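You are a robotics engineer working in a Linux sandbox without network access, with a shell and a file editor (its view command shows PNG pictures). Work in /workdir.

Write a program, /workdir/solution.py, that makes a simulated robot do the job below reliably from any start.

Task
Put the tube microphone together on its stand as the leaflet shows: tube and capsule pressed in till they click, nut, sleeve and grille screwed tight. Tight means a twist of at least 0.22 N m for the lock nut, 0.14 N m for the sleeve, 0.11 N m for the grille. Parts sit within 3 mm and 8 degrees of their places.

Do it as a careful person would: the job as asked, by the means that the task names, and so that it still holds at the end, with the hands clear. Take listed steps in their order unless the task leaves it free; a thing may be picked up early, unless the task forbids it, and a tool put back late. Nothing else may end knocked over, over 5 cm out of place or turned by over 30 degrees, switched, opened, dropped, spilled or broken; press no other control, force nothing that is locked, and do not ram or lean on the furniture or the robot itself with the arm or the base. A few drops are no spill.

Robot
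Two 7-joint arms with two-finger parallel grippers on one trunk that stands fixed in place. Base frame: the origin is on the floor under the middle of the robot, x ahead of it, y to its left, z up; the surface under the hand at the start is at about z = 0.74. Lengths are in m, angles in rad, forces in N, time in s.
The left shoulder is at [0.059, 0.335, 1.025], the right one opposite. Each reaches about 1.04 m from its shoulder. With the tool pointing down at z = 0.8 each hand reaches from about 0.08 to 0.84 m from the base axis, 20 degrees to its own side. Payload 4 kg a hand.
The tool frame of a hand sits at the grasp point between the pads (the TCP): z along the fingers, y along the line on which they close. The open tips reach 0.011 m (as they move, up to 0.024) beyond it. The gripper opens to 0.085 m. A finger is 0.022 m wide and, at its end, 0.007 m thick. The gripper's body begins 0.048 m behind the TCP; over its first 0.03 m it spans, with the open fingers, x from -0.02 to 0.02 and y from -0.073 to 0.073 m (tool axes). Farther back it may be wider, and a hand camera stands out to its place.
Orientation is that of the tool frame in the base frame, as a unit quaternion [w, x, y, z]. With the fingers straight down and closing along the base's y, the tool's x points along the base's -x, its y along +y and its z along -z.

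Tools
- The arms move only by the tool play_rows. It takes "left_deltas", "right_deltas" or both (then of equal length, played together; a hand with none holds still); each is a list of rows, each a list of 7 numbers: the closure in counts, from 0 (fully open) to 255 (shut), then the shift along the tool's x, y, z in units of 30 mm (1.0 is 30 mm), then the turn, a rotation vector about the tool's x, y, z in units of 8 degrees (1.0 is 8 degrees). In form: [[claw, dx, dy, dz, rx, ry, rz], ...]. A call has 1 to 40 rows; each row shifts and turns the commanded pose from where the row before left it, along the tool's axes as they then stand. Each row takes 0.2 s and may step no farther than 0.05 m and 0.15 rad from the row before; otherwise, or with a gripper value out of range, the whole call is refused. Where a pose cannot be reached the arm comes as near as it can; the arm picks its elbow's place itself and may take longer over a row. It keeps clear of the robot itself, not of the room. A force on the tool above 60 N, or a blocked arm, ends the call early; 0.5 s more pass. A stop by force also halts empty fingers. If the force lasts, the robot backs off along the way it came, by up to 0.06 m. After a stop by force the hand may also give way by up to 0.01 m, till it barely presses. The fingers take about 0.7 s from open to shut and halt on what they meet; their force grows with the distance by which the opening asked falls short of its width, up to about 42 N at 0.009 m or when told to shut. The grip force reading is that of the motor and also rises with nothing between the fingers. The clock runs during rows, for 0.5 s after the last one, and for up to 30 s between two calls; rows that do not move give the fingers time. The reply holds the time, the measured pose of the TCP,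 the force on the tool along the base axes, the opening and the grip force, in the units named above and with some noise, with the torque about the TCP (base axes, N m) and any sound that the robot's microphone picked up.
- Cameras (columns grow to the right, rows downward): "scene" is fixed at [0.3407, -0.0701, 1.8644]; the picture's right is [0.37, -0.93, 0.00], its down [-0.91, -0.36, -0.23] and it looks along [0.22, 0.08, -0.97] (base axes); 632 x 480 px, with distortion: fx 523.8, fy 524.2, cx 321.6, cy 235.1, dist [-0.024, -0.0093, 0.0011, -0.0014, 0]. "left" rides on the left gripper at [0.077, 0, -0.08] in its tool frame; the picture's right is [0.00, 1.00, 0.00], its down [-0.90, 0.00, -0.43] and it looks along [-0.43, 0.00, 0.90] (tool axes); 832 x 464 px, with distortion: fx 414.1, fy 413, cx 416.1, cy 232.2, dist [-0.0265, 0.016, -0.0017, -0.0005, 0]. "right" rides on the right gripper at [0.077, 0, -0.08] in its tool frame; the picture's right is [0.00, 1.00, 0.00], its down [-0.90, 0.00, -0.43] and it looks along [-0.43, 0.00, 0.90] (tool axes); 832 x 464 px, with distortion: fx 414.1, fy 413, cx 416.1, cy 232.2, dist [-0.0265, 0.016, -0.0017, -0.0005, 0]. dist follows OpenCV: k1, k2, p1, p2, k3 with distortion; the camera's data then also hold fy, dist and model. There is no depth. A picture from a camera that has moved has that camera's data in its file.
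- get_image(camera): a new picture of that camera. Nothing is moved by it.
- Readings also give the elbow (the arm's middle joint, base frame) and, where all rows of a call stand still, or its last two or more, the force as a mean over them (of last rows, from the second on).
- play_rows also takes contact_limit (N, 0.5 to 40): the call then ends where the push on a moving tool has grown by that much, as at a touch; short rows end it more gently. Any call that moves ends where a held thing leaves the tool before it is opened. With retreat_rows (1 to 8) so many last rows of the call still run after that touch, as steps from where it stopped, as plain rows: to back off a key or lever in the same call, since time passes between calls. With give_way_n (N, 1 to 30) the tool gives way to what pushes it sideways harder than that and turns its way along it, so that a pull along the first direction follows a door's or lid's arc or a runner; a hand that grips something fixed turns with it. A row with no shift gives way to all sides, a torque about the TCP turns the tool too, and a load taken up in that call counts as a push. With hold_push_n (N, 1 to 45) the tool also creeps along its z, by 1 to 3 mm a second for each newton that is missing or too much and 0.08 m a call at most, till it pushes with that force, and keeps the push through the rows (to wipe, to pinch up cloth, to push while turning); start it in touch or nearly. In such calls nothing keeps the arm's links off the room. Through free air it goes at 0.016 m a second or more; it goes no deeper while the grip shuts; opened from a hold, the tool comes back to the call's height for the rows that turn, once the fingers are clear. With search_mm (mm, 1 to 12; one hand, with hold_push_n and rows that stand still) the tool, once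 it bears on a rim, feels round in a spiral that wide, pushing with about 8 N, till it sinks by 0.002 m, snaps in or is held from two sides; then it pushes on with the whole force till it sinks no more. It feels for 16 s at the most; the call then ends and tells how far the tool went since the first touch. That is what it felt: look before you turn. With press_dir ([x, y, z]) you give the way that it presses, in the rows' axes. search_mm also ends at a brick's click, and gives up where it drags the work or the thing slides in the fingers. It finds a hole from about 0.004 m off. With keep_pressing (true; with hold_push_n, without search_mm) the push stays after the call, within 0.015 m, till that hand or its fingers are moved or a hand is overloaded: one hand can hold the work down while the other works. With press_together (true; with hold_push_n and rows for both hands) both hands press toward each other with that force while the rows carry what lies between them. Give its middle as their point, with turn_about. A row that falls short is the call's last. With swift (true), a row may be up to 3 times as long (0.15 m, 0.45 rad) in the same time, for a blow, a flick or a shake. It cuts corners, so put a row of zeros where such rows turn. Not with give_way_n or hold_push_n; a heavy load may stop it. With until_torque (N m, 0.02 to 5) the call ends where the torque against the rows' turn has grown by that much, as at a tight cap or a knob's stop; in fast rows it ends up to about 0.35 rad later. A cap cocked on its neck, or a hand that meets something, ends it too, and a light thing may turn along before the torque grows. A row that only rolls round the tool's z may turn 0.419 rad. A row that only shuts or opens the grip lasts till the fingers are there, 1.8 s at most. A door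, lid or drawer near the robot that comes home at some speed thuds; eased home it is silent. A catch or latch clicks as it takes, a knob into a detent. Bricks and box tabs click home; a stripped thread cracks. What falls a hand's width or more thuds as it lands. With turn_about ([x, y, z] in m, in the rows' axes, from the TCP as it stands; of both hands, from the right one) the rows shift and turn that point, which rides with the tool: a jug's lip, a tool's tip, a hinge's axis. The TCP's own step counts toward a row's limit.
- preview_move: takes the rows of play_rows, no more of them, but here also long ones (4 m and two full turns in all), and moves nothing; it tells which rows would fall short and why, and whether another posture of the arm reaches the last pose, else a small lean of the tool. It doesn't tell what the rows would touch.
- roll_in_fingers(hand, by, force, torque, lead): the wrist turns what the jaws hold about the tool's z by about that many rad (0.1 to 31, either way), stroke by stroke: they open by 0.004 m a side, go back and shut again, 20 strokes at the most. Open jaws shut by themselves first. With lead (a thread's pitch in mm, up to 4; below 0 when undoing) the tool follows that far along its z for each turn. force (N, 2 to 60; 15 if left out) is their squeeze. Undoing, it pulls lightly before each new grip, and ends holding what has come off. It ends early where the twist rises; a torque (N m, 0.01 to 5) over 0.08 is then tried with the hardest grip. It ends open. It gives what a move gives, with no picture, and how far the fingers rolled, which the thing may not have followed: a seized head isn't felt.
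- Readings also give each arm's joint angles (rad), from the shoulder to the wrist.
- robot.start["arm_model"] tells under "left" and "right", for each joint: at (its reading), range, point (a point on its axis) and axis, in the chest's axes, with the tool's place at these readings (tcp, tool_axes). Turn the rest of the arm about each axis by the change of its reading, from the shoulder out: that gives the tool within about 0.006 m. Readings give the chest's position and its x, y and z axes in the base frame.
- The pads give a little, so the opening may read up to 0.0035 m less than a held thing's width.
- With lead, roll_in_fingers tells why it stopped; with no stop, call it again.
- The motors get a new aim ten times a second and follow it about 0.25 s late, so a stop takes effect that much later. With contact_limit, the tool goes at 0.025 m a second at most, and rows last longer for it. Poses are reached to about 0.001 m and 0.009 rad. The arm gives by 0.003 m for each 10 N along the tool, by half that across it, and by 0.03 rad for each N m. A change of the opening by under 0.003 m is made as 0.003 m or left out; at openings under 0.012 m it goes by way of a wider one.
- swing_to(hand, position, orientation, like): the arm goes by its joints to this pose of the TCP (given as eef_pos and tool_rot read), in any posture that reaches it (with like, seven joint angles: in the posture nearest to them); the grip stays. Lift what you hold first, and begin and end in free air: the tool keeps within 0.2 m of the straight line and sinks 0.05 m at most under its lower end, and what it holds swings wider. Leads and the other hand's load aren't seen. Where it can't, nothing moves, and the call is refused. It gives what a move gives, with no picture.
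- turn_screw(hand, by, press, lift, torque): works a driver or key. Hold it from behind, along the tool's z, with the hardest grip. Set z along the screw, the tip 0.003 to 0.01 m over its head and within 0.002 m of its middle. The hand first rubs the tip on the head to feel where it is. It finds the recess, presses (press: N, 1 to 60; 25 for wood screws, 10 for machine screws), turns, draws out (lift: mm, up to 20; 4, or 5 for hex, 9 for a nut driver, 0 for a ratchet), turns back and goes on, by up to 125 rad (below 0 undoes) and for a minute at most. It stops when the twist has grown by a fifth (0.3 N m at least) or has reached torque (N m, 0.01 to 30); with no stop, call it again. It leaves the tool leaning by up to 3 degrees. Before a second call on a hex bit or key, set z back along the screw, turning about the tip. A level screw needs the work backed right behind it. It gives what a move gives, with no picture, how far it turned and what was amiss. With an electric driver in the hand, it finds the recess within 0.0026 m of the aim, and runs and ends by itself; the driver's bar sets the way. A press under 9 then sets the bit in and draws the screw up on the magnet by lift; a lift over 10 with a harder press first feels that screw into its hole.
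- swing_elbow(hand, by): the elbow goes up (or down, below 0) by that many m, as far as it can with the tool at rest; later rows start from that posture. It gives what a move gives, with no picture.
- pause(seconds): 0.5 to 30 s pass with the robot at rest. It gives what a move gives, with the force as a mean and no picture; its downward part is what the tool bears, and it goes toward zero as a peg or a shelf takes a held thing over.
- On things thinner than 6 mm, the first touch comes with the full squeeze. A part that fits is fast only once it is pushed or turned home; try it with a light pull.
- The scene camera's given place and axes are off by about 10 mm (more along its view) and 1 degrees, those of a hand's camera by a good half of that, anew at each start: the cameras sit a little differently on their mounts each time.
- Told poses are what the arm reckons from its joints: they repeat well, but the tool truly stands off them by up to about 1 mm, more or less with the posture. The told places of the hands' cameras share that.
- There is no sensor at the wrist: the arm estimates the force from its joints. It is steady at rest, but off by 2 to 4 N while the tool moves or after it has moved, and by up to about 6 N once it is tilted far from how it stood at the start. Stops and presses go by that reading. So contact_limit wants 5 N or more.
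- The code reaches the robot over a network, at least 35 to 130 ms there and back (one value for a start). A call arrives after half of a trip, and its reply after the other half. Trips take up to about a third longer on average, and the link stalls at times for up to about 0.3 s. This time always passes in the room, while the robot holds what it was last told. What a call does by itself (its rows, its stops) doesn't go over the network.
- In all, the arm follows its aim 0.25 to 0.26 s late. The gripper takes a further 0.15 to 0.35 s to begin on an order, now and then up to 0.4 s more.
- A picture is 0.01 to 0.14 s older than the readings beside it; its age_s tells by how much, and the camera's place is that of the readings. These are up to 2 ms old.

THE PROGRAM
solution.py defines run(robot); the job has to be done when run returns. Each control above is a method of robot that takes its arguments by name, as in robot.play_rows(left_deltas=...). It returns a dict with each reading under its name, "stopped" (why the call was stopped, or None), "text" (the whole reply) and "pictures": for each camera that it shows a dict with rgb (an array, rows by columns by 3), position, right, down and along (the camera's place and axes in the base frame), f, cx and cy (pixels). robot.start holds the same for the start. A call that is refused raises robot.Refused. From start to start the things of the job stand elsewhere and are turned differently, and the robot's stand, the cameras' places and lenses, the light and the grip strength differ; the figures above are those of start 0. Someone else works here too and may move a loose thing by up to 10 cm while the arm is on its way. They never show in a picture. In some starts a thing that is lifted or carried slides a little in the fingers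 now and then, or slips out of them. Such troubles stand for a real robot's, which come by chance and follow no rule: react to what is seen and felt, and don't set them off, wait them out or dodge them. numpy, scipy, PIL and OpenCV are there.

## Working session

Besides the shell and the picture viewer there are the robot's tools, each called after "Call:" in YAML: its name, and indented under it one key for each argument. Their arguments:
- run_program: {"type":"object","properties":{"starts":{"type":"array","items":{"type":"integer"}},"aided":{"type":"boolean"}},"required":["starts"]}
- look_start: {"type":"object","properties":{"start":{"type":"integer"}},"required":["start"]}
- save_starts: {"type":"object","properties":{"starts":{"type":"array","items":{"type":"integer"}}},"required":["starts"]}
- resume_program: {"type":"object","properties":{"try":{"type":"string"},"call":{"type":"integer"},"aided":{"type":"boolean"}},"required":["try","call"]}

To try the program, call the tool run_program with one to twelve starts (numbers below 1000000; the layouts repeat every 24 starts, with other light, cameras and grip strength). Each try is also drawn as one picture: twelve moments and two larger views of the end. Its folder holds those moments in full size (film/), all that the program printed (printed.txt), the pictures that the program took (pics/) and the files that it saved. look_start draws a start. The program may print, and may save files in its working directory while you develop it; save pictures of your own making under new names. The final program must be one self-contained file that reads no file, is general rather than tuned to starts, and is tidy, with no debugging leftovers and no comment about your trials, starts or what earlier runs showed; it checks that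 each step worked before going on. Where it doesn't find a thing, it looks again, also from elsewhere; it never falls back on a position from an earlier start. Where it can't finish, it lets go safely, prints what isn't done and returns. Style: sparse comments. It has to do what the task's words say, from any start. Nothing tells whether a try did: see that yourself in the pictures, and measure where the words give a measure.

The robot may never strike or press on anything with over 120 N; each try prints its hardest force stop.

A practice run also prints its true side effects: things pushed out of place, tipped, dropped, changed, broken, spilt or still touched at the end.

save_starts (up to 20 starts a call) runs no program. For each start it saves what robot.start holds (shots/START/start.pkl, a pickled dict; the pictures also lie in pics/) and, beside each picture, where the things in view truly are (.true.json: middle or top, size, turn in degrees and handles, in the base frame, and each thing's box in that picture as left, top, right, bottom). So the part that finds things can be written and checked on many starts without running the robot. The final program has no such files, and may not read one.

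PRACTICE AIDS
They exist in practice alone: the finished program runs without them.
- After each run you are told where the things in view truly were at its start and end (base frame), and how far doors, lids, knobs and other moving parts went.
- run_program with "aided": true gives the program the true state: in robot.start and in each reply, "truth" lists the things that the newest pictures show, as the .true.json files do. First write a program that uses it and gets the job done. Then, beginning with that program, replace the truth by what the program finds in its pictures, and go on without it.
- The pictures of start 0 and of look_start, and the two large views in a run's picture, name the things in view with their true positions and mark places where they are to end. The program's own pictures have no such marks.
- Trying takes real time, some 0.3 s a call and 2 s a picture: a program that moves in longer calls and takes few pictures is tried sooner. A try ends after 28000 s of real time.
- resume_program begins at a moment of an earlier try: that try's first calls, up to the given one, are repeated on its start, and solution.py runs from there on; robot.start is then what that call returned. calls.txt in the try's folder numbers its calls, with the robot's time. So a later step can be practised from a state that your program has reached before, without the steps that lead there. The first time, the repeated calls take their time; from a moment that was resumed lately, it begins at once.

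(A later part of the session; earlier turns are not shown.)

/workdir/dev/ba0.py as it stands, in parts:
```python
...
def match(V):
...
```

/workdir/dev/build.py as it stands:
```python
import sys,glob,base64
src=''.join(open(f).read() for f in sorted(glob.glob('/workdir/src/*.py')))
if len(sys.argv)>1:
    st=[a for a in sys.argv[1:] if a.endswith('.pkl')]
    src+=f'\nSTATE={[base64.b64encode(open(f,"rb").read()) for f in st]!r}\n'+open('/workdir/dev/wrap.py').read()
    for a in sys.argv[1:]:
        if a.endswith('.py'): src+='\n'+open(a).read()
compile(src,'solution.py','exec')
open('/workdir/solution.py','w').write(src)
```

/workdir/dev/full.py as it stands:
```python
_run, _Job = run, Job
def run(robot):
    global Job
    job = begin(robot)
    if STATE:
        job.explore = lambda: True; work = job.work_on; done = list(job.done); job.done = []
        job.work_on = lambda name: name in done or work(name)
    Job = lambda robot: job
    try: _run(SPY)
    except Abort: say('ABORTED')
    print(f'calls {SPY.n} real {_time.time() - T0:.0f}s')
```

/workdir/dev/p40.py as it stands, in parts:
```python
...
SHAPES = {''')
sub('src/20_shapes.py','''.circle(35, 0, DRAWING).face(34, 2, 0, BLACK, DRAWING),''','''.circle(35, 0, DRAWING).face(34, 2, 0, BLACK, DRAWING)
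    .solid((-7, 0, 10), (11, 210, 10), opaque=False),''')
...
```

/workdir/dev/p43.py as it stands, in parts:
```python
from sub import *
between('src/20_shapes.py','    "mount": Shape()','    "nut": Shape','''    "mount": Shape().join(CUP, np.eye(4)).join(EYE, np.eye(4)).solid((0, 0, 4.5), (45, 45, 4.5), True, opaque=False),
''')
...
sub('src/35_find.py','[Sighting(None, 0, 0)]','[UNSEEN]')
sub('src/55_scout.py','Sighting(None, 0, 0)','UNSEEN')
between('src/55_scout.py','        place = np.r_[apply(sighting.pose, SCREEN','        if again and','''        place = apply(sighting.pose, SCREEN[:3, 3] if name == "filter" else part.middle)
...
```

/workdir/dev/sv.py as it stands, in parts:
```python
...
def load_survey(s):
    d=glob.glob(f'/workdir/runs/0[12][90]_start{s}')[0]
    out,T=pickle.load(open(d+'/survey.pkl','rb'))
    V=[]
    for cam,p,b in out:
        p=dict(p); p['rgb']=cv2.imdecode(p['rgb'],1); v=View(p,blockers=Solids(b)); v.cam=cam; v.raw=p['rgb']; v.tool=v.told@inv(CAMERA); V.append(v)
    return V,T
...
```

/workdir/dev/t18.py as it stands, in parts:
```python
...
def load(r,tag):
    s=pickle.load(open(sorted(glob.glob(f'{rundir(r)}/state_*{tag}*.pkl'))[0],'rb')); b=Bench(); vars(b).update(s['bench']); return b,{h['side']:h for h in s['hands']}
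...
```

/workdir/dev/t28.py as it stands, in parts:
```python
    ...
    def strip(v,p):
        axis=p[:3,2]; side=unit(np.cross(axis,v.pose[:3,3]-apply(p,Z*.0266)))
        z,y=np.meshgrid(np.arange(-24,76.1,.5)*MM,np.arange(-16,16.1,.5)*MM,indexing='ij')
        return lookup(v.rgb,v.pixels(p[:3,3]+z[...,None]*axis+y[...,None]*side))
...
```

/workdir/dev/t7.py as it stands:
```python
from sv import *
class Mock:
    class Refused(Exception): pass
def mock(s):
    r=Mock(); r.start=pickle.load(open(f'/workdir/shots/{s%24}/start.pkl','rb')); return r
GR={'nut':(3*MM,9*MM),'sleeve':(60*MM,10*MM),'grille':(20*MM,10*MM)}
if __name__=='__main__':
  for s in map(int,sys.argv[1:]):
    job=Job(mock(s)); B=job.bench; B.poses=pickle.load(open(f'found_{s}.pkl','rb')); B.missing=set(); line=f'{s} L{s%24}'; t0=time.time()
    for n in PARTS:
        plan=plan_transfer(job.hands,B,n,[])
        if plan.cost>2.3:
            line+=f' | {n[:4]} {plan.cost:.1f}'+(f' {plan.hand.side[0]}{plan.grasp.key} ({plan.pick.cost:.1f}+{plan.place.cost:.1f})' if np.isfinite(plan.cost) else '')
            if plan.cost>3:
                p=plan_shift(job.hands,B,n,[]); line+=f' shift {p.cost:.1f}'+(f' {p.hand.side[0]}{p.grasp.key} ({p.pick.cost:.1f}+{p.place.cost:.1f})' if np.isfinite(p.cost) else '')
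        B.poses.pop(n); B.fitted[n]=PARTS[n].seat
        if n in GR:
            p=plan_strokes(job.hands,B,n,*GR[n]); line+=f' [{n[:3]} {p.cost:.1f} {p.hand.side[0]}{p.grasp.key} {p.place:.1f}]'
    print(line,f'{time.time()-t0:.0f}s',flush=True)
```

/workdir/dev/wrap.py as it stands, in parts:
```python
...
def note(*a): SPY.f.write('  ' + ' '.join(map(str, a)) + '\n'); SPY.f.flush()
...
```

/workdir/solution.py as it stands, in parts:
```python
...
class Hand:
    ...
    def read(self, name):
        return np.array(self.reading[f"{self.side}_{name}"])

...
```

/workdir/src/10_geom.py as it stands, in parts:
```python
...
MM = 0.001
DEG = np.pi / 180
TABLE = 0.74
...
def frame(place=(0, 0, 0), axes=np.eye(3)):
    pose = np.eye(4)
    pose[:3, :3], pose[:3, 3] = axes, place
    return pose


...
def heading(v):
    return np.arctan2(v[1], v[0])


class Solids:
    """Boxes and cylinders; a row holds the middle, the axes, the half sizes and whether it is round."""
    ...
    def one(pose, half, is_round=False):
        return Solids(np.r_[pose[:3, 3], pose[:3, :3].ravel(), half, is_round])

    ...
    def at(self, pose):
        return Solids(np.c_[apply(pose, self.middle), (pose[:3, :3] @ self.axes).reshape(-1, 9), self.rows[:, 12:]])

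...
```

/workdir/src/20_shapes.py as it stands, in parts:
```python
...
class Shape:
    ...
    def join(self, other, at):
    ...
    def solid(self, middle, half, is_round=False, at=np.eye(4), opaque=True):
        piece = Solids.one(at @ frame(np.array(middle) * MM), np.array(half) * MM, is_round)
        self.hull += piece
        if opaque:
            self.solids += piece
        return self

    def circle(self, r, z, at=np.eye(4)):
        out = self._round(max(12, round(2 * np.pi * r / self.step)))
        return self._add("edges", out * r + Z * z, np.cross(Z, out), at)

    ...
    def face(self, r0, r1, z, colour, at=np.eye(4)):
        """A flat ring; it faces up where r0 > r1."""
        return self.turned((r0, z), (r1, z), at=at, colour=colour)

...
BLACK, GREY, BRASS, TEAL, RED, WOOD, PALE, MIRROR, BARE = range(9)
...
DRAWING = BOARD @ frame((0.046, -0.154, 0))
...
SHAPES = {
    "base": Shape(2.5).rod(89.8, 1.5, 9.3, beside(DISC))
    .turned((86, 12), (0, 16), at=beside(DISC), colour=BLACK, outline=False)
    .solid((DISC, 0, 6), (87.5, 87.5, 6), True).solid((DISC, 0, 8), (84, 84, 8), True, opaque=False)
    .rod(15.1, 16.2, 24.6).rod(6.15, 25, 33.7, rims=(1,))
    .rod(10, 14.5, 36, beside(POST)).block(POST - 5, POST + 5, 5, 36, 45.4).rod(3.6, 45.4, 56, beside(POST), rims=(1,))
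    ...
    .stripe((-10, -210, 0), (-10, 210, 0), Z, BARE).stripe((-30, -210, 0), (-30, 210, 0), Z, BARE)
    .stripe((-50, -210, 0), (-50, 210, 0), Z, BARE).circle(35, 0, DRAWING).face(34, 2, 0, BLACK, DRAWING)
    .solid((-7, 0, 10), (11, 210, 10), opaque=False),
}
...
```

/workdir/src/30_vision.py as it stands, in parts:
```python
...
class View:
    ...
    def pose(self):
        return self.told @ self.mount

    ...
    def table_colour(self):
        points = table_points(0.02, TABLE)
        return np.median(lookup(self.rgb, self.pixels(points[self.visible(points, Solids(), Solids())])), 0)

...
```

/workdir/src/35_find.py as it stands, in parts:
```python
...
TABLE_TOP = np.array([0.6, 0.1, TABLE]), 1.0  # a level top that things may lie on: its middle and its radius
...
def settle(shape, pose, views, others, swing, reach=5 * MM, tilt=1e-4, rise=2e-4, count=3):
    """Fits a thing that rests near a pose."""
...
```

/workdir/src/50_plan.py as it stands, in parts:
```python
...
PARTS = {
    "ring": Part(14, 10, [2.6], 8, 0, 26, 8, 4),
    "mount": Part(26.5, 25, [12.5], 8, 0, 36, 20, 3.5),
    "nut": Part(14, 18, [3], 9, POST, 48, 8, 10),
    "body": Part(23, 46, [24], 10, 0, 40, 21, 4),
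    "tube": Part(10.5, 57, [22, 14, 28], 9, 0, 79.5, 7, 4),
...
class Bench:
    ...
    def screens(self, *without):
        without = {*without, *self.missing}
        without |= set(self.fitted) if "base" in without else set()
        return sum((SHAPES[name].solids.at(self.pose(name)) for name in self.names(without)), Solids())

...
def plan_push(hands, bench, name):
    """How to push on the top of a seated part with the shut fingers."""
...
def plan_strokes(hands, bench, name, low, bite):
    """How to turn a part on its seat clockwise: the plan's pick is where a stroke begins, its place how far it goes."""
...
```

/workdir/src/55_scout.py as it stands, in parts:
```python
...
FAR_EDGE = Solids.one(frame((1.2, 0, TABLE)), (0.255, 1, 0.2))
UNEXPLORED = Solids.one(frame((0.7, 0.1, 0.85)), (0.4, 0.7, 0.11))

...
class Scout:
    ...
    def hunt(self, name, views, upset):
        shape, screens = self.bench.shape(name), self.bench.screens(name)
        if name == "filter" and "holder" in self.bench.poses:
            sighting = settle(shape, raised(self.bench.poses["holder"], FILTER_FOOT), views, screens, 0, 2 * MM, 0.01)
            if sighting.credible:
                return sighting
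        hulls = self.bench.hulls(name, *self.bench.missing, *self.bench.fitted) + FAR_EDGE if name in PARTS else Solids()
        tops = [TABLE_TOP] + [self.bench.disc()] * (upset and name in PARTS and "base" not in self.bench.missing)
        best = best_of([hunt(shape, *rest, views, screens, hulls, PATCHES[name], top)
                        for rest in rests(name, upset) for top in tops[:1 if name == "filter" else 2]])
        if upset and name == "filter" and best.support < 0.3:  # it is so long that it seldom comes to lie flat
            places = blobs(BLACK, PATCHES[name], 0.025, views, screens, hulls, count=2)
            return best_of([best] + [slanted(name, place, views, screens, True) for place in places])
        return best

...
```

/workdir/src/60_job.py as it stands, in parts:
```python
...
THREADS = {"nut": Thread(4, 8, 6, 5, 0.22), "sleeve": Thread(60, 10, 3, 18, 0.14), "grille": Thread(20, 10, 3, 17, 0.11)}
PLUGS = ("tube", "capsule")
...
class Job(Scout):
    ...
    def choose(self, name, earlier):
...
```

```bash
cd /workdir; cat src/35_find.py; cat dev/t11.py
```

```text
# ---------------------------------------------------------------- finding things on the table

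TABLE_TOP = np.array([0.6, 0.1, TABLE]), 1.0  # a level top that things may lie on: its middle and its radius
PERCHED = 0.05, 2 * MM  # how far the tilt and the height of a thing that is not flat on the table may be off


def table_points(step, height):
    x, y = np.meshgrid(np.arange(0.27, 1.0, step), np.arange(-0.47, 0.68, step), indexing="ij")
    return np.stack([x, y, np.full_like(x, height)], -1).reshape(-1, 3)


def blobs(colour, radius, height, views, screens, hulls=Solids(), top=TABLE_TOP, count=8):
    """The free places on a top where the views agree best on a patch of a colour."""
    step, (middle, reach) = float(np.clip(radius / 3, 0.004, 0.012)), top
    points = table_points(step, middle[2] + height)
    found = [view.looks_like(colour, points) for view in views]
    live = np.flatnonzero((np.max(found, 0) > 0.3) & (norm(points - middle) < reach))
    live = live[hulls.distance(points[live]) > 0]
    total, seen = np.zeros(len(points)), np.full(len(points), 0.3)
    for view, values in zip(views, found):
        eye = view.pose[:3, 3]
        behind = eye + (points[live] - eye) * (eye[2] - middle[2] - 4 * MM) / (eye[2] - middle[2] - height)
        keep = live[view.visible(behind, Solids(), screens, 5 * MM)]
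        total[keep] += values[keep]
        seen[keep] += 1
    evidence = blur(((total / seen) ** 2).reshape(len(np.unique(points[:, 0])), -1), 0.6 * radius / step).ravel()
    places = []
    while len(places) < count and evidence.max() > 0.02:
        places.append(points[evidence.argmax()])
        evidence[norm(points - places[-1]) < 1.5 * radius + 0.01] = 0
    return places


def colour_scores(view, shape, pose, shifts, others, most=120):
    """For each shift of the pose, how many of the shape's visible spots have their colour; and their count."""
    eye = apply(inv(pose), view.pose[:3, 3])
    sight, normal = unit(eye - shape.spots[:, :3]), shape.spots[:, 3:6]
    shows_ceiling = (2 * dot(sight, normal)[:, None] * normal - sight) @ pose[2, :3] > 0.5
    spots = shape.spots[(dot(sight, normal) > 0.25) & (shows_ceiling | (shape.spots[:, 6] != MIRROR))]
    pick, share = sample(len(spots), most)
    spots = spots[pick]
    points = apply(pose, spots[:, :3])
    keep = view.visible(points, shape.solids.at(pose), others)
    total = np.zeros(len(shifts))
    for colour in np.unique(spots[keep, 6]):
        found = view.looks_like(int(colour), points[keep][spots[keep, 6] == colour] + shifts[:, None])
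        shows_hand = colour == MIRROR and norm(eye) < 0.215
        total += np.maximum(found, 0.8 * shows_hand).sum(1)
    return total * share, len(keep) * share


def colour_match(shape, pose, views, others, shifts=np.zeros((1, 3))):
    sums, counts = zip(*(colour_scores(view, shape, pose, shifts, others) for view in views))
    return (sum(sums) + 1) / (sum(counts) + 4)


def absent(shape, pose, views, others):
    """Whether the views have a thing's place in plain sight, without its colours."""
    sums, counts = zip(*(colour_scores(view, shape, pose, np.zeros((1, 3)), others) for view in views))
    return sum(counts) > 20 and sum(sums)[0] < 0.3 * sum(counts)


def extent(shape):
    """The middle of a shape and how far it reaches from there."""
    middle = (shape.points.min(0) + shape.points.max(0)) / 2
    return middle, norm(shape.points - middle).max()


def yaws(pose, point, reach, step):
    return turned_about(pose, point, grid(reach, step, [[1.0]])[:, 0]) if reach else [pose]


class Sighting:
    """A pose of a thing, and how well the edges and the colours in the pictures agree with it."""

    def __init__(self, pose, support, colour):
        self.pose, self.support, self.colour, self.score = pose, support, colour, support * colour
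        self.credible, self.sure = self.score > 0.07, self.score > 0.13

    def doubted(self, share):
        return Sighting(self.pose, share * self.support, self.colour)


UNSEEN = Sighting(None, 0, 0)


def best_of(sightings):
    return max(sightings, key=lambda sighting: sighting.score)


def settle(shape, pose, views, others, swing, reach=5 * MM, tilt=1e-4, rise=2e-4, count=3):
    """Fits a thing that rests near a pose."""
    (middle, size), sightings = extent(shape), []
    spread = (0.004, 0.004, rise, tilt, tilt, 0.08 if swing else 1e-4)
    poses = yaws(pose, apply(pose, middle), swing, min(4 * MM / size, 7 * DEG))
    for pose, _ in peaks(shape, poses, views, grid(reach, max(reach / 8, MM)), others, max(reach / (4 * MM), 1.5), count=count):
        pose, support = refine(shape, pose, views, spread, frame(apply(pose, middle)), others, (4, 3, 2, 1.5, 1.5))
        sightings.append(Sighting(pose, support, colour_match(shape, pose, views, others)[0]))
    return best_of(sightings)


def slanted(name, place, views, others, propped):
    """Fits a part that rests at any slant about over a place, on the table or propped on something."""
    shape, (core, at, most, rest) = SHAPES[name], PIECES.get(name, (SHAPES[name], np.eye(4), 165, None))
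    middle, poses, sightings = extent(core)[0], [], [UNSEEN]
    place = np.r_[place[:2], TABLE]
    views = [view for view in views if view.inside(view.pixels(place), -40)] or views
    for tilt in np.arange(15, most + 1, 15) * DEG:
        tipped = spin(Y, tilt) @ frame(-middle)
        poses += turned_about(shifted(tipped, place - Z * apply(tipped, core.points)[:, 2].min()), place, ROUND)
    shifts = np.vstack([grid(0.024, 0.004) + Z * rise * MM for rise in ((0, 8, 16, 24) if propped else (0,))])
    spread = (3e-3, 3e-3, 3e-3, 0.1, 0.1, 0.1)
    for pose, _ in peaks(core, poses, views, shifts, others, 4, count=8):
        pose = refine(core, pose, views, spread, frame(apply(pose, middle)), others, (7, 5, 4, 3))[0]
        if rest:
            turns = pose @ spins(np.arange(120) * 3 * DEG) @ inv(at)
            pose = seek(rest, turns, views, np.zeros((1, 3)), others + core.solids.at(pose), 3, 400)[0]
            leans = [pose @ at @ frame(axes=turn(lean)) @ inv(at) for lean in grid(15 * DEG, 3 * DEG)]
            pose = seek(shape, leans, views, grid(4 * MM, 2 * MM, (X, Y, Z)), others, 2)[0]
        pose, support = refine(shape, pose, views, spread, frame(apply(pose @ at, middle)), others, (4, 3, 2, 1.5, 1.5))
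        if -6 * MM < apply(pose, shape.points)[:, 2].min() - TABLE < (0.04 if propped else 6 * MM):
            sightings.append(Sighting(pose, support, colour_match(shape, pose, views, others)[0]))
    return best_of(sightings).doubted(0.75)


def tube_profiles(pose, view, along):
    """Along a lying tube: how light and how streaky its core is, and what lines run beside and across the core."""
    axis, across = pose[:3, 2], np.arange(-12, 12.1, 0.5)
    side = unit(np.cross(axis, view.pose[:3, 3] - pose[:3, 3]))
    points = pose[:3, 3] + (along[:, None, None] * axis + across[:, None] * side) * MM
    grey, core = np.log(lookup(view.rgb, view.pixels(points)) + 4).mean(2), abs(across) <= 5
    streaks = cv2.GaussianBlur(grey, (0, 0), sigmaX=0.5, sigmaY=3)
    streaks = abs(np.roll(streaks, 2, 1) + np.roll(streaks, -2, 1) - 2 * streaks)
    lines = sum(abs(np.gradient(np.gradient(grey, axis=k), axis=k)) for k in (0, 1))
    bars = abs(np.gradient(cv2.GaussianBlur(grey, (0, 0), sigmaX=2, sigmaY=0.5), axis=0))
    return (np.percentile(grey[:, core], 30, axis=1), np.log(np.median(streaks[:, core], 1) + 0.004),
            np.log(lines[:, abs(abs(across) - 8.8) < 1.8].mean(1) + 1e-4),
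            np.log(np.median(bars[:, abs(across) <= 8], 1) + 0.004))


def tube_way_round(pose, views):
    """The lying tube's pose, shifted and turned end for end so that pins, plate and dome are where the views have them."""
    middle, along = apply(pose, Z * 26 * MM), np.arange(-24, 76.1, 0.5)
    views = [view for view in views if abs(dot(unit(view.pose[:3, 3] - middle), pose[:3, 2])) < 0.5]
    if not views:
        return pose
    light, pins, glass, bars = np.mean([tube_profiles(pose, view, along) for view in views], 0)
    # Each cue is greater over the first stretch of the tube than over the second (mm from the ends of the pins).
    cues = ((light, (8, 13.5), (15.5, 21)), (light, (52.5, 56), (46, 51)), (0.5 * light, (1, 13), (46, 51)),
            (0.7 * pins, (1, 9), (-9, -2)), (0.7 * pins, (9, 13), (39.5, 43)),
            (0.8 * glass, (46, 52), (1, 7)), (0.7 * glass, (40, 52), (57, 64)),
            (0.4 * bars, (13.5, 15.5), (17, 24)), (0.3 * bars, (37.5, 39.5), (29, 36)))

    def likeness(guess):
        way, shift = guess
        at = along[::way] - shift
        return sum(cue[(at >= a) & (at <= b)].mean() - cue[(at >= c) & (at <= d)].mean() for cue, (a, b), (c, d) in cues)

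    way, shift = max(itertools.product((1, -1), np.arange(-11, 11.1, 0.5)), key=likeness)
    return turned_about(pose, middle, [np.pi * (way < 0)])[0] @ frame(Z * shift * MM)


def nut_way_round(pose, views):
    """The nut's pose, turned end for end if the views show its hole at the other end."""
    def holed(end):
        facing = [view for view in views if dot(unit(end[:3, 3] - view.pose[:3, 3]), end[:3, 2]) > 0.35
                  and len(view.outline(NUT_HOLE, end)[0]) > 8]
        return max((refine(NUT_HOLE, end, [view], (6e-4, 6e-4, 6e-4, 0, 0, 0))[1] for view in facing), default=0.06)

    return max(pose, pose @ PARTS["nut"].flipped, key=holed)


def hunt(shape, rest, turns, views, others, hulls, patch, top):
    """Looks all over a top for a thing in a rest pose, by the colour that it then shows from above."""
    (middle, size), play = extent(shape), () if top is TABLE_TOP else PERCHED
    upper = shape.spots[shape.spots[:, 3:6] @ rest[2, :3] > 0.3]
    colour = np.bincount(upper[:, 6].astype(int)).argmax()
    height = min(apply(rest, upper[upper[:, 6] == colour, :3])[:, 2].mean(), 0.03 if size > 0.1 else 0.1)
    found, core = [UNSEEN], (shape.spots[::5, :3] + middle) / 2
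    for place in blobs(colour, patch, height, views, others, hulls, top):
        near = [view for view in views if view.inside(view.pixels(place), -40)] or views
        centred, tried = shifted(rest, np.r_[place[:2] - apply(rest, middle)[:2], top[0][2]]), []
        for pose in turned_about(centred, place, ROUND if turns else [0]):
            for reach in (0.6 * size, 0.15 * size):
                shifts = grid(reach, reach / 4)
                match = colour_match(shape, pose, near, others, shifts)
                pose = shifted(pose, shifts[(match - 0.2 * norm(shifts)).argmax()])
            tried.append((match.max(), pose))
        best = max(match for match, _ in tried)
        if best < max(0.3, 0.7 * best_of(found).colour):
            continue
        step, scored = 0.02 * size + 0.5 * MM, []
        for match, pose in tried:
            if match > 0.8 * best:
                poses = yaws(pose, apply(pose, middle), 5 * DEG if turns and size > 0.05 else 0, 5 * DEG)
                pose, score = seek(shape, poses, near, grid((12 if size > 0.2 else 6) * step, step), others, 1.5 + 10 * size)
                scored.append((score * match, pose))
        scored.sort(key=lambda row: -row[0])
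        sightings = [settle(shape, pose, near, others, 7 * DEG * turns, 5 * MM, *play, count=1) for _, pose in scored[:3]]
        found += [sighting for sighting in sightings if hulls.distance(apply(sighting.pose, core)).min() > -2 * MM]
    return best_of(found).doubted(0.6 if play else 1)
from t7 import *
R=pickle.load(open('sv_truth.pkl','rb'))
for s in map(int,sys.argv[1:]):
    V,T=load_survey(s); V=V[:6]; mounts,poses=R[s]; job=Job(mock(s)); B=job.bench; t0=time.time()
    views={h:[v for v in V if v.cam==h.side] for h in job.hands}
    job.first_sight(views); line=f'{s} {time.time()-t0:.0f}s base {apart(B.poses["base"],poses["base"])[0]/MM:.1f} '+' '.join(f'{apart(h.mount,mounts[h.side])[0]/MM:.1f}' for h in job.hands)
    log={}; h0=job.hunt
    job.hunt=lambda n,v,u: log.setdefault(n,h0(n,v,u))
    job.review(V,False)
    for n,g in log.items():
        if g.pose is None: line+=f' | {n} NONE'; continue
        p=g.pose; m=extent(SHAPES[n])[0]
        d=norm(apply(p,m)-apply(poses[n],m))/MM if n in poses else 0; ax=2 if n in('sleeve','grille','capsule','tube','ring','nut','body') else 0; a=np.degrees(np.arccos(np.clip(p[:3,ax]@poses[n][:3,ax],-1,1))) if n in poses else 0
        if d>4 or a>6 or g.support<0.2 or g.colour<0.7: line+=f' | {n[:4]} {g.support:.2f} {g.colour:.2f}'+(f' **{d:.0f}mm {a:.0f}d' if d>4 or a>6 else '')
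    print(line,B.missing,f'{time.time()-t0:.0f}s',flush=True)
```

```bash
cd /workdir/dev; cat > t92.py <<'E'
from t7 import *
R=pickle.load(open('sv_truth.pkl','rb'))
for s in map(int,sys.argv[1:]):
    V,T=load_survey(s); V=V[:6]; mounts,poses=R[s]; job=Job(mock(s)); B=job.bench
    for v in V: v.mount=mounts[v.cam]
    for h in job.hands:
        own=[v for v in V if v.cam==h.side]; t=np.median([v.table_colour() for v in own],0)
        for v in own: v.table=t
    for n in ('base','holder','filter'): B.note(n,poses[n])
    t0=time.time(); g=job.hunt('leaflet',V,False); t1=time.time()
    w=settle(SHAPES['leaflet'],g.pose,V,B.screens('leaflet'),5*DEG,0.025,count=5); t2=time.time()
    f=lambda g:f'{(g.pose[:2,3]/MM).round(0)} {heading(g.pose[:3,0])/DEG:5.1f} {g.support:.2f} {g.colour:.2f}'
    print(s,f(g),'|',f(w),f'{t1-t0:.1f}s {t2-t1:.1f}s',flush=True)
E
(python3 t92.py $(seq 100 111) > /tmp/a.txt &  python3 t92.py $(seq 112 123) > /tmp/b.txt; wait); cat /tmp/a.txt /tmp/b.txt; sed -n 1,263p ../src/30_vision.py | grep -n "def peaks" -A42
```

```text
100 [809. 163.]   2.1 0.39 0.88 | [809. 163.]   2.2 0.35 0.89 9.5s 0.6s
101 [841. 144.]  -0.1 0.39 0.91 | [841. 144.]  -0.1 0.39 0.91 7.6s 0.6s
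102 [842.  97.]   0.1 0.44 0.94 | [842.  97.]  -0.0 0.42 0.95 7.9s 0.5s
103 [841.  93.]  -0.0 0.37 0.91 | [841.  93.]  -0.3 0.31 0.91 9.1s 0.5s
104 [818. 152.]  -4.7 0.43 0.90 | [818. 152.]  -4.7 0.37 0.89 9.6s 0.6s
105 [808. 103.]  -0.1 0.41 0.93 | [809. 102.]   0.1 0.34 0.93 9.0s 0.6s
106 [791.  96.]  -0.1 0.45 0.92 | [791.  96.]  -0.1 0.42 0.92 10.3s 0.6s
107 [790.  96.]  -0.0 0.38 0.93 | [791.  96.]   0.2 0.29 0.93 9.1s 0.6s
108 [839.  84.]   0.1 0.40 0.93 | [839.  84.]  -0.0 0.39 0.94 8.5s 0.6s
109 [842.  96.]  -0.0 0.36 0.95 | [842.  97.]  -0.0 0.36 0.95 8.8s 0.6s
110 [833.  97.]  -0.2 0.42 0.92 | [833.  97.]  -0.1 0.40 0.92 9.6s 0.6s
111 [778. 201.]   0.0 0.41 0.89 | [778. 201.]   0.0 0.37 0.91 13.0s 0.7s
112 [792.  95.]   0.1 0.44 0.92 | [792.  97.]   0.2 0.38 0.93 10.6s 0.6s
113 [840.  91.]  -0.1 0.29 0.94 | [840.  92.]  -0.4 0.29 0.95 8.6s 0.6s
114 [791.  96.]   0.0 0.39 0.95 | [791.  96.]   0.1 0.39 0.94 9.0s 0.6s
115 [792. 146.]   0.1 0.43 0.92 | [792. 146.]   0.1 0.41 0.92 10.5s 0.6s
116 [841. 195.]   0.1 0.45 0.91 | [842. 195.]  -0.1 0.37 0.90 8.1s 0.6s
117 [834.  82.]   1.2 0.41 0.92 | [835.  83.]   1.9 0.31 0.94 8.9s 0.6s
118 [835. 117.]  -1.1 0.42 0.94 | [835. 117.]  -1.2 0.42 0.94 7.3s 0.6s
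119 [790.  94.]  -0.0 0.44 0.92 | [790.  94.]  -0.1 0.39 0.91 9.1s 0.6s
120 [843.  95.]   0.1 0.41 0.93 | [843.  95.]   0.1 0.42 0.93 8.8s 0.6s
121 [836.  53.]  -1.5 0.37 0.93 | [836.  54.]  -1.7 0.36 0.94 9.0s 0.6s
122 [791. 146.]   0.0 0.50 0.90 | [791. 146.]   0.1 0.43 0.90 10.7s 0.7s
123 [842. 143.]   0.0 0.46 0.90 | [844. 143.]  -0.3 0.35 0.91 9.8s 0.6s
187:def peaks(shape, poses, views, shifts, others=Solids(), sigma=1.5, most=160, count=3):
188-    """The best few of the poses with their shifts, each some way from the others, and their scores."""
189-    scores = []
190-    for pose in poses:
191-        sums, counts = zip(*(edge_scores(view, shape, pose, shifts, others, sigma, most) for view in views))
192-        scores.append(sum(sums) / (sum(counts) + 10))
193-    scores, found = np.array(scores), []
194-    marks = (shape.edges if len(shape.edges) else shape.skin)[:, :3]
195-    marks = marks[sample(len(marks), 8)[0]]
196-    marks = np.array([apply(pose, marks) for pose in poses])[:, None] + shifts[:, None]
197-    while len(found) < count and scores.max() > -1:
198-        k, j = np.unravel_index(scores.argmax(), scores.shape)
199-        found.append((shifted(poses[k], shifts[j]), scores[k, j]))
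200-        scores[norm(marks - marks[k, j]).max(-1) < 2.1 * MM] = -1
201-    return found
202-
203-
204-def seek(*arguments, **options):
205-    return peaks(*arguments, **options, count=1)[0]
206-
207-
208-def turned_about(pose, point, angles):
209-    return [frame(point) @ spin(Z, angle) @ frame(-point) @ pose for angle in angles]
210-
211-
212-def unblocked(view):
213-    view = copy.copy(view)
214-    view.blockers = Solids()
215-    return view
216-
217-
218-def find_fingers(views):
219-    """Roughly how a hand's camera sits, from where its views have the open fingers against the table."""
220-    fingers, shifts = pads(OPEN), grid(28 * MM, 2 * MM, (Z,))[:, None] + grid(16 * MM, MM)
221-    scores = np.zeros(shifts.shape[:2])
222-    for view, (k, layer) in itertools.product(map(unblocked, views), enumerate(shifts)):
223-        trial = view, fingers, view.tool, -layer @ view.pose[:3, :3].T, Solids()
224-        scores[k] += edge_scores(*trial, 3)[0] * colour_scores(*trial)[0]
225-    return views[0].mount @ frame(shifts.reshape(-1, 3)[scores.argmax()])
226-
227-
228-def calibrate(views, base, mount):
229-    """How a hand's camera truly sits, from its views of the open fingers and of the stand base.
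```

```bash
cd /workdir; ls -ld --time-style=full-iso runs/03[1-5]* | awk '{print $7, $9}' | cut -c1-8,19-; python3 - <<'E'
import glob,re,numpy as np
for f in sorted(glob.glob('/workdir/runs/03*/log.txt')):
    L=None;out=[]
    for l in open(f):
        m=re.match(r'  hunt (\w+) \[\s*([-\d.]+)\s+([-\d.]+)\s+([-\d.]+)',l)
        if not m: continue
        p=np.array([float(x) for x in m.groups()[1:]])
        if m[1]=='leaflet': L=p
        elif L is not None and -35<p[0]-L[0]<20 and abs(p[1]-L[1])<220 and m[1] not in('filter','holder'): out.append(l.strip()[:110])
    if out: print(f.split('/')[-2],L); print('\n'.join('   '+o for o in out[:6]))
E
```

```text
09:43:20 runs/031_start241
09:41:42 runs/031_start243
09:44:07 runs/031_start244
09:36:28 runs/031_start248
09:41:16 runs/031_start249
09:43:10 runs/031_start266
10:16:35 runs/032_start250
10:16:37 runs/032_start251
10:19:42 runs/032_start253
10:16:52 runs/032_start255
10:23:11 runs/032_start257
10:17:54 runs/032_start272
11:34:05 runs/033_start259
11:06:15 runs/033_start261
10:55:00 runs/033_start262
11:03:41 runs/033_start264
11:18:05 runs/033_start265
11:00:31 runs/033_start267
12:45:29 runs/034_start251
12:58:09 runs/034_start257
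13:04:22 runs/034_start259
12:33:35 runs/034_start261
13:01:37 runs/034_start262
13:05:15 runs/034_start264
13:37:43 runs/035_start262
030_start311 [789.4  93.1 740.1]
   hunt grille [763.2 -66.4 762.9] z=[-0.898  0.439 -0.   ] hx=149.0 sup 0.39 col 0.94
033_start261 [833.7  83.8 740.3]
   hunt tube [832.6 -67.9 750.5] z=[ 0.071  0.998 -0.   ] hx=88.2 sup 0.33 col 0.96
   hunt tube [835.3 227.3 750.5] z=[-0.084  0.996  0.   ] hx=-87.0 sup 0.25 col 0.97
   hunt tube [808.2 223.2 750.5] z=[ 0.101 -0.995 -0.   ] hx=-95.7 sup 0.07 col 0.84 NO
   hunt tube [826.  233.3 750.5] z=[ 0.112 -0.994 -0.   ] hx=-83.4 sup 0.25 col 0.98
   hunt tube [828.1 254.8 750.4] z=[ 0.12  -0.993  0.   ] hx=91.5 sup 0.26 col 0.98
   hunt tube [819.5 189.9 750.5] z=[ 0.016 -1.     0.   ] hx=122.6 sup 0.57 col 0.14
033_start265 [836.1  53.1 740. ]
   hunt tube [834.6 100.4 750.5] z=[ 0.135  0.991 -0.   ] hx=84.1 sup 0.23 col 0.98
   hunt tube [831.3 -13.2 750.5] z=[ 0.102  0.995 -0.   ] hx=83.6 sup 0.15 col 0.93
   hunt tube [ 828.1 -107.1  750.5] z=[ 0.105  0.995 -0.   ] hx=86.7 sup 0.32 col 0.89
```

```bash
cd /workdir; python3 - <<'E'
import sys; sys.path.insert(0,'/workdir/dev'); from sub import *
sub('src/20_shapes.py','''.circle(35, 0, DRAWING).face(34, 2, 0, BLACK, DRAWING)
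    .solid((-7, 0, 10), (11, 210, 10), opaque=False),''','''.circle(35, 0, DRAWING).face(34, 2, 0, BLACK, DRAWING),''')
sub('src/55_scout.py','''UNEXPLORED =''','''LEAFLET_FOOT = Solids.one(frame((-0.007, 0, 0.01)), (0.011, 0.21, 0.01))
UNEXPLORED =''')
sub('src/55_scout.py','''        tops = [TABLE_TOP]''','''        if name == "tube" and "leaflet" in self.bench.poses:  # the dark gap under it looks like the tube
            hulls += LEAFLET_FOOT.at(self.bench.poses["leaflet"])
        tops = [TABLE_TOP]''')
E
cd dev; cat t7.py | head -40; cat > t93.py <<'E'
from t7 import *
R=pickle.load(open('sv_truth.pkl','rb'))
LF={}
for l in open('/tmp/a.txt').readlines()+open('/tmp/b.txt').readlines():
    w=l.replace('[',' ').replace(']',' ').split(); LF[int(w[0])]=P(float(w[1])*MM,float(w[2])*MM,TABLE,float(w[3]))
pickle.dump(LF,open('leaflets.pkl','wb'))
for s in map(int,sys.argv[1:]):
    mounts,poses=R[s]; job=Job(mock(s)); B=job.bench; t0=time.time()
    for n,p in poses.items(): B.note(n,p)
    B.note('leaflet',LF[s]); line=f'{s} L{s%24}'
    for n in PARTS:
        try:
            p=job.choose(n,None); line+=f' | {n[:4]} {p.cost:.1f}'+('' if p.place else ' SHIFT')
        except Trouble: line+=f' | {n[:4]} ***NONE***'
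        del B.poses[n]
        if n in THREADS: line+=f' ({plan_strokes(job.hands,B,n,THREADS[n].low,THREADS[n].bite).cost:.1f})'
        if n in PLUGS: line+=f' ({plan_push(job.hands,B,n).cost:.1f})'
        B.fitted[n]=PARTS[n].seat
    print(line,f'{time.time()-t0:.0f}s',flush=True)
E
(python3 t93.py $(seq 100 111) > /tmp/c.txt 2>&1 &  python3 t93.py $(seq 112 123) > /tmp/d.txt 2>&1; wait); cat /tmp/c.txt /tmp/d.txt; python3 t90.py | sed -n 11,30p
```

```text
from sv import *
class Mock:
    class Refused(Exception): pass
def mock(s):
    r=Mock(); r.start=pickle.load(open(f'/workdir/shots/{s%24}/start.pkl','rb')); return r
GR={'nut':(3*MM,9*MM),'sleeve':(60*MM,10*MM),'grille':(20*MM,10*MM)}
if __name__=='__main__':
  for s in map(int,sys.argv[1:]):
    job=Job(mock(s)); B=job.bench; B.poses=pickle.load(open(f'found_{s}.pkl','rb')); B.missing=set(); line=f'{s} L{s%24}'; t0=time.time()
    for n in PARTS:
        plan=plan_transfer(job.hands,B,n,[])
        if plan.cost>2.3:
            line+=f' | {n[:4]} {plan.cost:.1f}'+(f' {plan.hand.side[0]}{plan.grasp.key} ({plan.pick.cost:.1f}+{plan.place.cost:.1f})' if np.isfinite(plan.cost) else '')
            if plan.cost>3:
                p=plan_shift(job.hands,B,n,[]); line+=f' shift {p.cost:.1f}'+(f' {p.hand.side[0]}{p.grasp.key} ({p.pick.cost:.1f}+{p.place.cost:.1f})' if np.isfinite(p.cost) else '')
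        B.poses.pop(n); B.fitted[n]=PARTS[n].seat
        if n in GR:
            p=plan_strokes(job.hands,B,n,*GR[n]); line+=f' [{n[:3]} {p.cost:.1f} {p.hand.side[0]}{p.grasp.key} {p.place:.1f}]'
    print(line,f'{time.time()-t0:.0f}s',flush=True)
100 L4 | ring 0.9 | moun 0.6 | nut 0.9 (1.1) | body 1.4 | tube 2.3 (0.2) | slee 1.7 (0.7) | caps 1.3 (0.2) | gril 2.9 (0.8) | filt 0.9 8s
101 L5 | ring 0.8 | moun 0.8 | nut 0.8 (1.1) | body 1.3 | tube 0.8 (0.7) | slee 1.9 (2.0) | caps 1.2 (0.9) | gril 0.8 (2.2) | filt 6.5 13s
102 L6 | ring 0.9 | moun 0.7 | nut 1.1 (2.8) | body 1.3 | tube 0.7 (0.7) | slee 0.8 (2.2) | caps 1.8 SHIFT (1.1) | gril 0.8 (2.3) | filt 0.9 8s
103 L7 | ring 0.9 | moun 0.6 | nut 0.9 (1.1) | body 1.3 | tube 2.4 SHIFT (0.2) | slee 0.8 (0.7) | caps 1.2 (0.3) | gril 2.0 (0.8) | filt 1.0 6s
104 L8 | ring 0.9 | moun 0.6 | nut 0.8 (1.1) | body 1.3 | tube 0.7 (0.2) | slee 0.9 (0.7) | caps 1.2 (0.2) | gril 1.4 (0.8) | filt 2.6 10s
105 L9 | ring 0.8 | moun 0.5 | nut 0.8 (1.1) | body 1.3 | tube 0.9 (0.2) | slee 1.3 (0.7) | caps 1.2 (0.2) | gril 0.7 (0.8) | filt 2.0 8s
106 L10 | ring 0.8 | moun 0.5 | nut 0.8 (1.6) | body 1.2 | tube 3.1 (0.2) | slee 1.8 (0.7) | caps 1.2 (0.3) | gril 0.6 (0.8) | filt 1.4 8s
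107 L11 | ring 0.8 | moun 0.5 | nut 0.8 (1.1) | body 1.3 | tube 0.8 (0.2) | slee 1.7 (0.7) | caps 2.8 (0.2) | gril 1.2 (0.8) | filt 1.2 6s
108 L12 | ring 1.0 | moun 0.5 | nut 1.0 (2.5) | body 1.3 | tube 0.6 (0.7) | slee 3.0 (1.2) | caps 1.3 (0.7) | gril 0.8 (1.9) | filt 1.2 9s
109 L13 | ring 0.9 | moun 0.6 | nut 1.0 (2.4) | body 1.4 | tube 0.7 (0.7) | slee 1.0 (1.1) | caps 1.1 (0.7) | gril 1.0 (1.7) | filt 1.2 7s
110 L14 | ring 0.8 | moun 0.8 | nut 0.9 (1.1) | body 1.3 | tube 2.3 (0.2) | slee 1.8 (0.7) | caps 4.9 SHIFT (0.2) | gril 2.6 (0.8) | filt 1.0 7s
111 L15 | ring 1.0 | moun 0.7 | nut 1.1 (1.1) | body 1.5 | tube 0.9 (0.3) | slee 0.9 (0.7) | caps 1.0 (0.3) | gril 0.8 (0.8) | filt 0.8 4s
112 L16 | ring 1.1 | moun 0.8 | nut 0.9 (1.1) | body 1.3 | tube 2.4 (0.2) | slee 0.9 (0.7) | caps 1.2 (0.2) | gril 1.1 (0.8) | filt 1.3 8s
113 L17 | ring 0.9 | moun 1.2 | nut 1.4 (1.1) | body 1.9 | tube 2.0 (0.3) | slee 2.4 (0.7) | caps 1.2 (0.4) | gril 1.2 (0.8) | filt 1.4 11s
114 L18 | ring 0.8 | moun 0.6 | nut 0.8 (1.1) | body 1.3 | tube 1.8 (0.2) | slee 0.7 (0.7) | caps 1.1 (0.2) | gril 0.8 (0.8) | filt 0.7 3s
115 L19 | ring 0.9 | moun 0.6 | nut 0.9 (1.1) | body 1.3 | tube 0.9 (0.2) | slee 1.0 (0.7) | caps 1.2 (0.3) | gril 0.7 (0.8) | filt 0.9 4s
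116 L20 | ring 0.8 | moun 0.7 | nut 0.9 (1.1) | body 1.3 | tube 0.8 (0.2) | slee 1.1 (0.7) | caps 2.0 SHIFT (0.2) | gril 1.1 (0.8) | filt 0.9 6s
117 L21 | ring 0.9 | moun 0.6 | nut 0.8 (1.1) | body 1.3 | tube 0.7 (0.2) | slee 0.8 (0.7) | caps 1.0 (0.2) | gril 3.1 (0.8) | filt 1.9 10s
118 L22 | ring 0.8 | moun 0.7 | nut 0.9 (2.6) | body 1.2 | tube 2.9 (0.7) | slee 0.8 (1.9) | caps 2.5 (0.7) | gril 0.7 (2.1) | filt 1.2 8s
119 L23 | ring 0.9 | moun 0.5 | nut 0.9 (2.2) | body 1.2 | tube 2.6 SHIFT (0.3) | slee 0.7 (0.8) | caps 1.1 (0.7) | gril 0.9 (1.2) | filt 1.2 8s
120 L0 | ring 0.8 | moun 0.7 | nut 1.0 (1.6) | body 1.5 | tube 3.1 (0.7) | slee 0.7 (2.1) | caps 1.3 (0.9) | gril 0.8 (2.2) | filt 0.9 8s
121 L1 | ring 0.9 | moun 1.1 | nut 0.9 (1.1) | body 1.4 | tube 0.9 (0.7) | slee 0.8 (1.8) | caps 1.5 SHIFT (0.7) | gril 0.7 (2.1) | filt 4.5 16s
122 L2 | ring 1.2 | moun 1.1 | nut 1.4 (1.1) | body 1.8 | tube 2.8 SHIFT (0.4) | slee 2.3 (0.7) | caps 1.4 (0.4) | gril 0.8 (0.8) | filt 1.0 9s
123 L3 | ring 1.3 | moun 1.4 | nut 1.4 (1.9) | body 1.6 | tube 1.8 (0.5) | slee 0.9 (0.7) | caps 1.7 (0.9) | gril 0.8 (1.1) | filt 0.7 7s
(75, 0) 0.0 reach ok 0 of 3 {'leaflet': 0} [(0, 0), (0, 0)]
(90, 0) 0.2 reach ok 0 of 3 {'leaflet': 0} [(0, 0), (0, 0)]
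(60, 0) 0.2 reach ok 0 of 3 {'leaflet': 0} [(0, 0), (0, 0)]
(105, 0) 0.4 reach ok 3 of 3 {} [(0, 0), (3, 3)]
(45, 0) 0.4 reach ok 0 of 1 {'leaflet': 0} [(0, 0), (0, 0)]
(120, 0) 0.6 reach ok 0 of 3 {'filter': 0} [(0, 0), (0, 0)]
(-75, 0) 0.7 reach ok 3 of 3 {} [(0, 0), (0, 0)]
(75, 0) 0.8 reach ok 0 of 5 {'leaflet': 0} [(0, 0), (0, 0)]
(135, 0) 0.8 reach ok 0 of 3 {'filter': 0} [(0, 0), (0, 0)]
(-60, 0) 0.9 reach ok 0 of 3 {'leaflet': 0} [(0, 0), (0, 0)]
(-90, 0) 0.9 reach ok 3 of 3 {} [(0, 0), (0, 0)]
(90, 0) 1.0 reach ok 0 of 5 {'leaflet': 0} [(0, 0), (0, 0)]
(60, 0) 1.0 reach ok 0 of 3 {'leaflet': 0} [(0, 0), (0, 0)]
(-45, 0) 1.1 reach ok 0 of 3 {'leaflet': 0} [(0, 0), (0, 0)]
(-105, 0) 1.1 reach ok 0 of 3 {'filter': 0} [(0, 0), (0, 0)]
(105, 0) 1.2 reach ok 5 of 5 {} [(0, 0), (5, 5)]
(-120, 0) 1.3 reach ok 0 of 3 {'filter': 0} [(0, 0), (0, 0)]
(120, 0) 1.4 reach ok 0 of 3 {'filter': 0} [(0, 0), (0, 0)]
(-75, 0) 1.5 reach ok 5 of 5 {} [(0, 0), (0, 0)]
(-135, 0) 1.5 reach ok 0 of 1 {'holder': 0, 'filter': 0} [(0, 0), (0, 0)]
```

```bash
cd /workdir; grep -n "LEAFLET_FOOT" src/*.py; python3 dev/build.py dev/full.py; python3 -c "import ast;ast.parse(open('/workdir/solution.py').read())"; wc -l solution.py; cat dev/sum.sh
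```

```text
src/55_scout.py:11:LEAFLET_FOOT = Solids.one(frame((-0.007, 0, 0.01)), (0.011, 0.21, 0.01))
src/55_scout.py:183:            hulls += LEAFLET_FOOT.at(self.bench.poses["leaflet"])
2472 solution.py
#!/bin/bash
for d in /workdir/runs/$1*; do echo "#### $d"; grep -E "^  (==|RECOVER|stroke|seated|lowered|plan|tube way|hunt base|ABORT|Trace)" $d/log.txt | python3 -c "
import sys,re
out=[];st=[]
for l in sys.stdin:
    l=l.strip()
    if l.startswith('stroke'):
        m=re.match(r'stroke (\S+) \[\s*(\S+)\s+(\S+)\s+(\S+)\s+(\S+)\s*\] -> (\S+) (\S+)',l)
        st.append((m[1],('f' if float(m[3])>0.1 else 's'+m[4].rstrip('.')+':')+m[6]+('!' if m[7] in('1','True') else '')));continue
    if st: print('   strokes lean',st[0][0],' '.join(s[1] for s in st)); st=[]
    l=re.sub(r'z=\[[^]]*\] ','',l); l=re.sub(r' +',' ',l)
    print(('' if l.startswith('==') else '   ')+l[:170])
"; done
```

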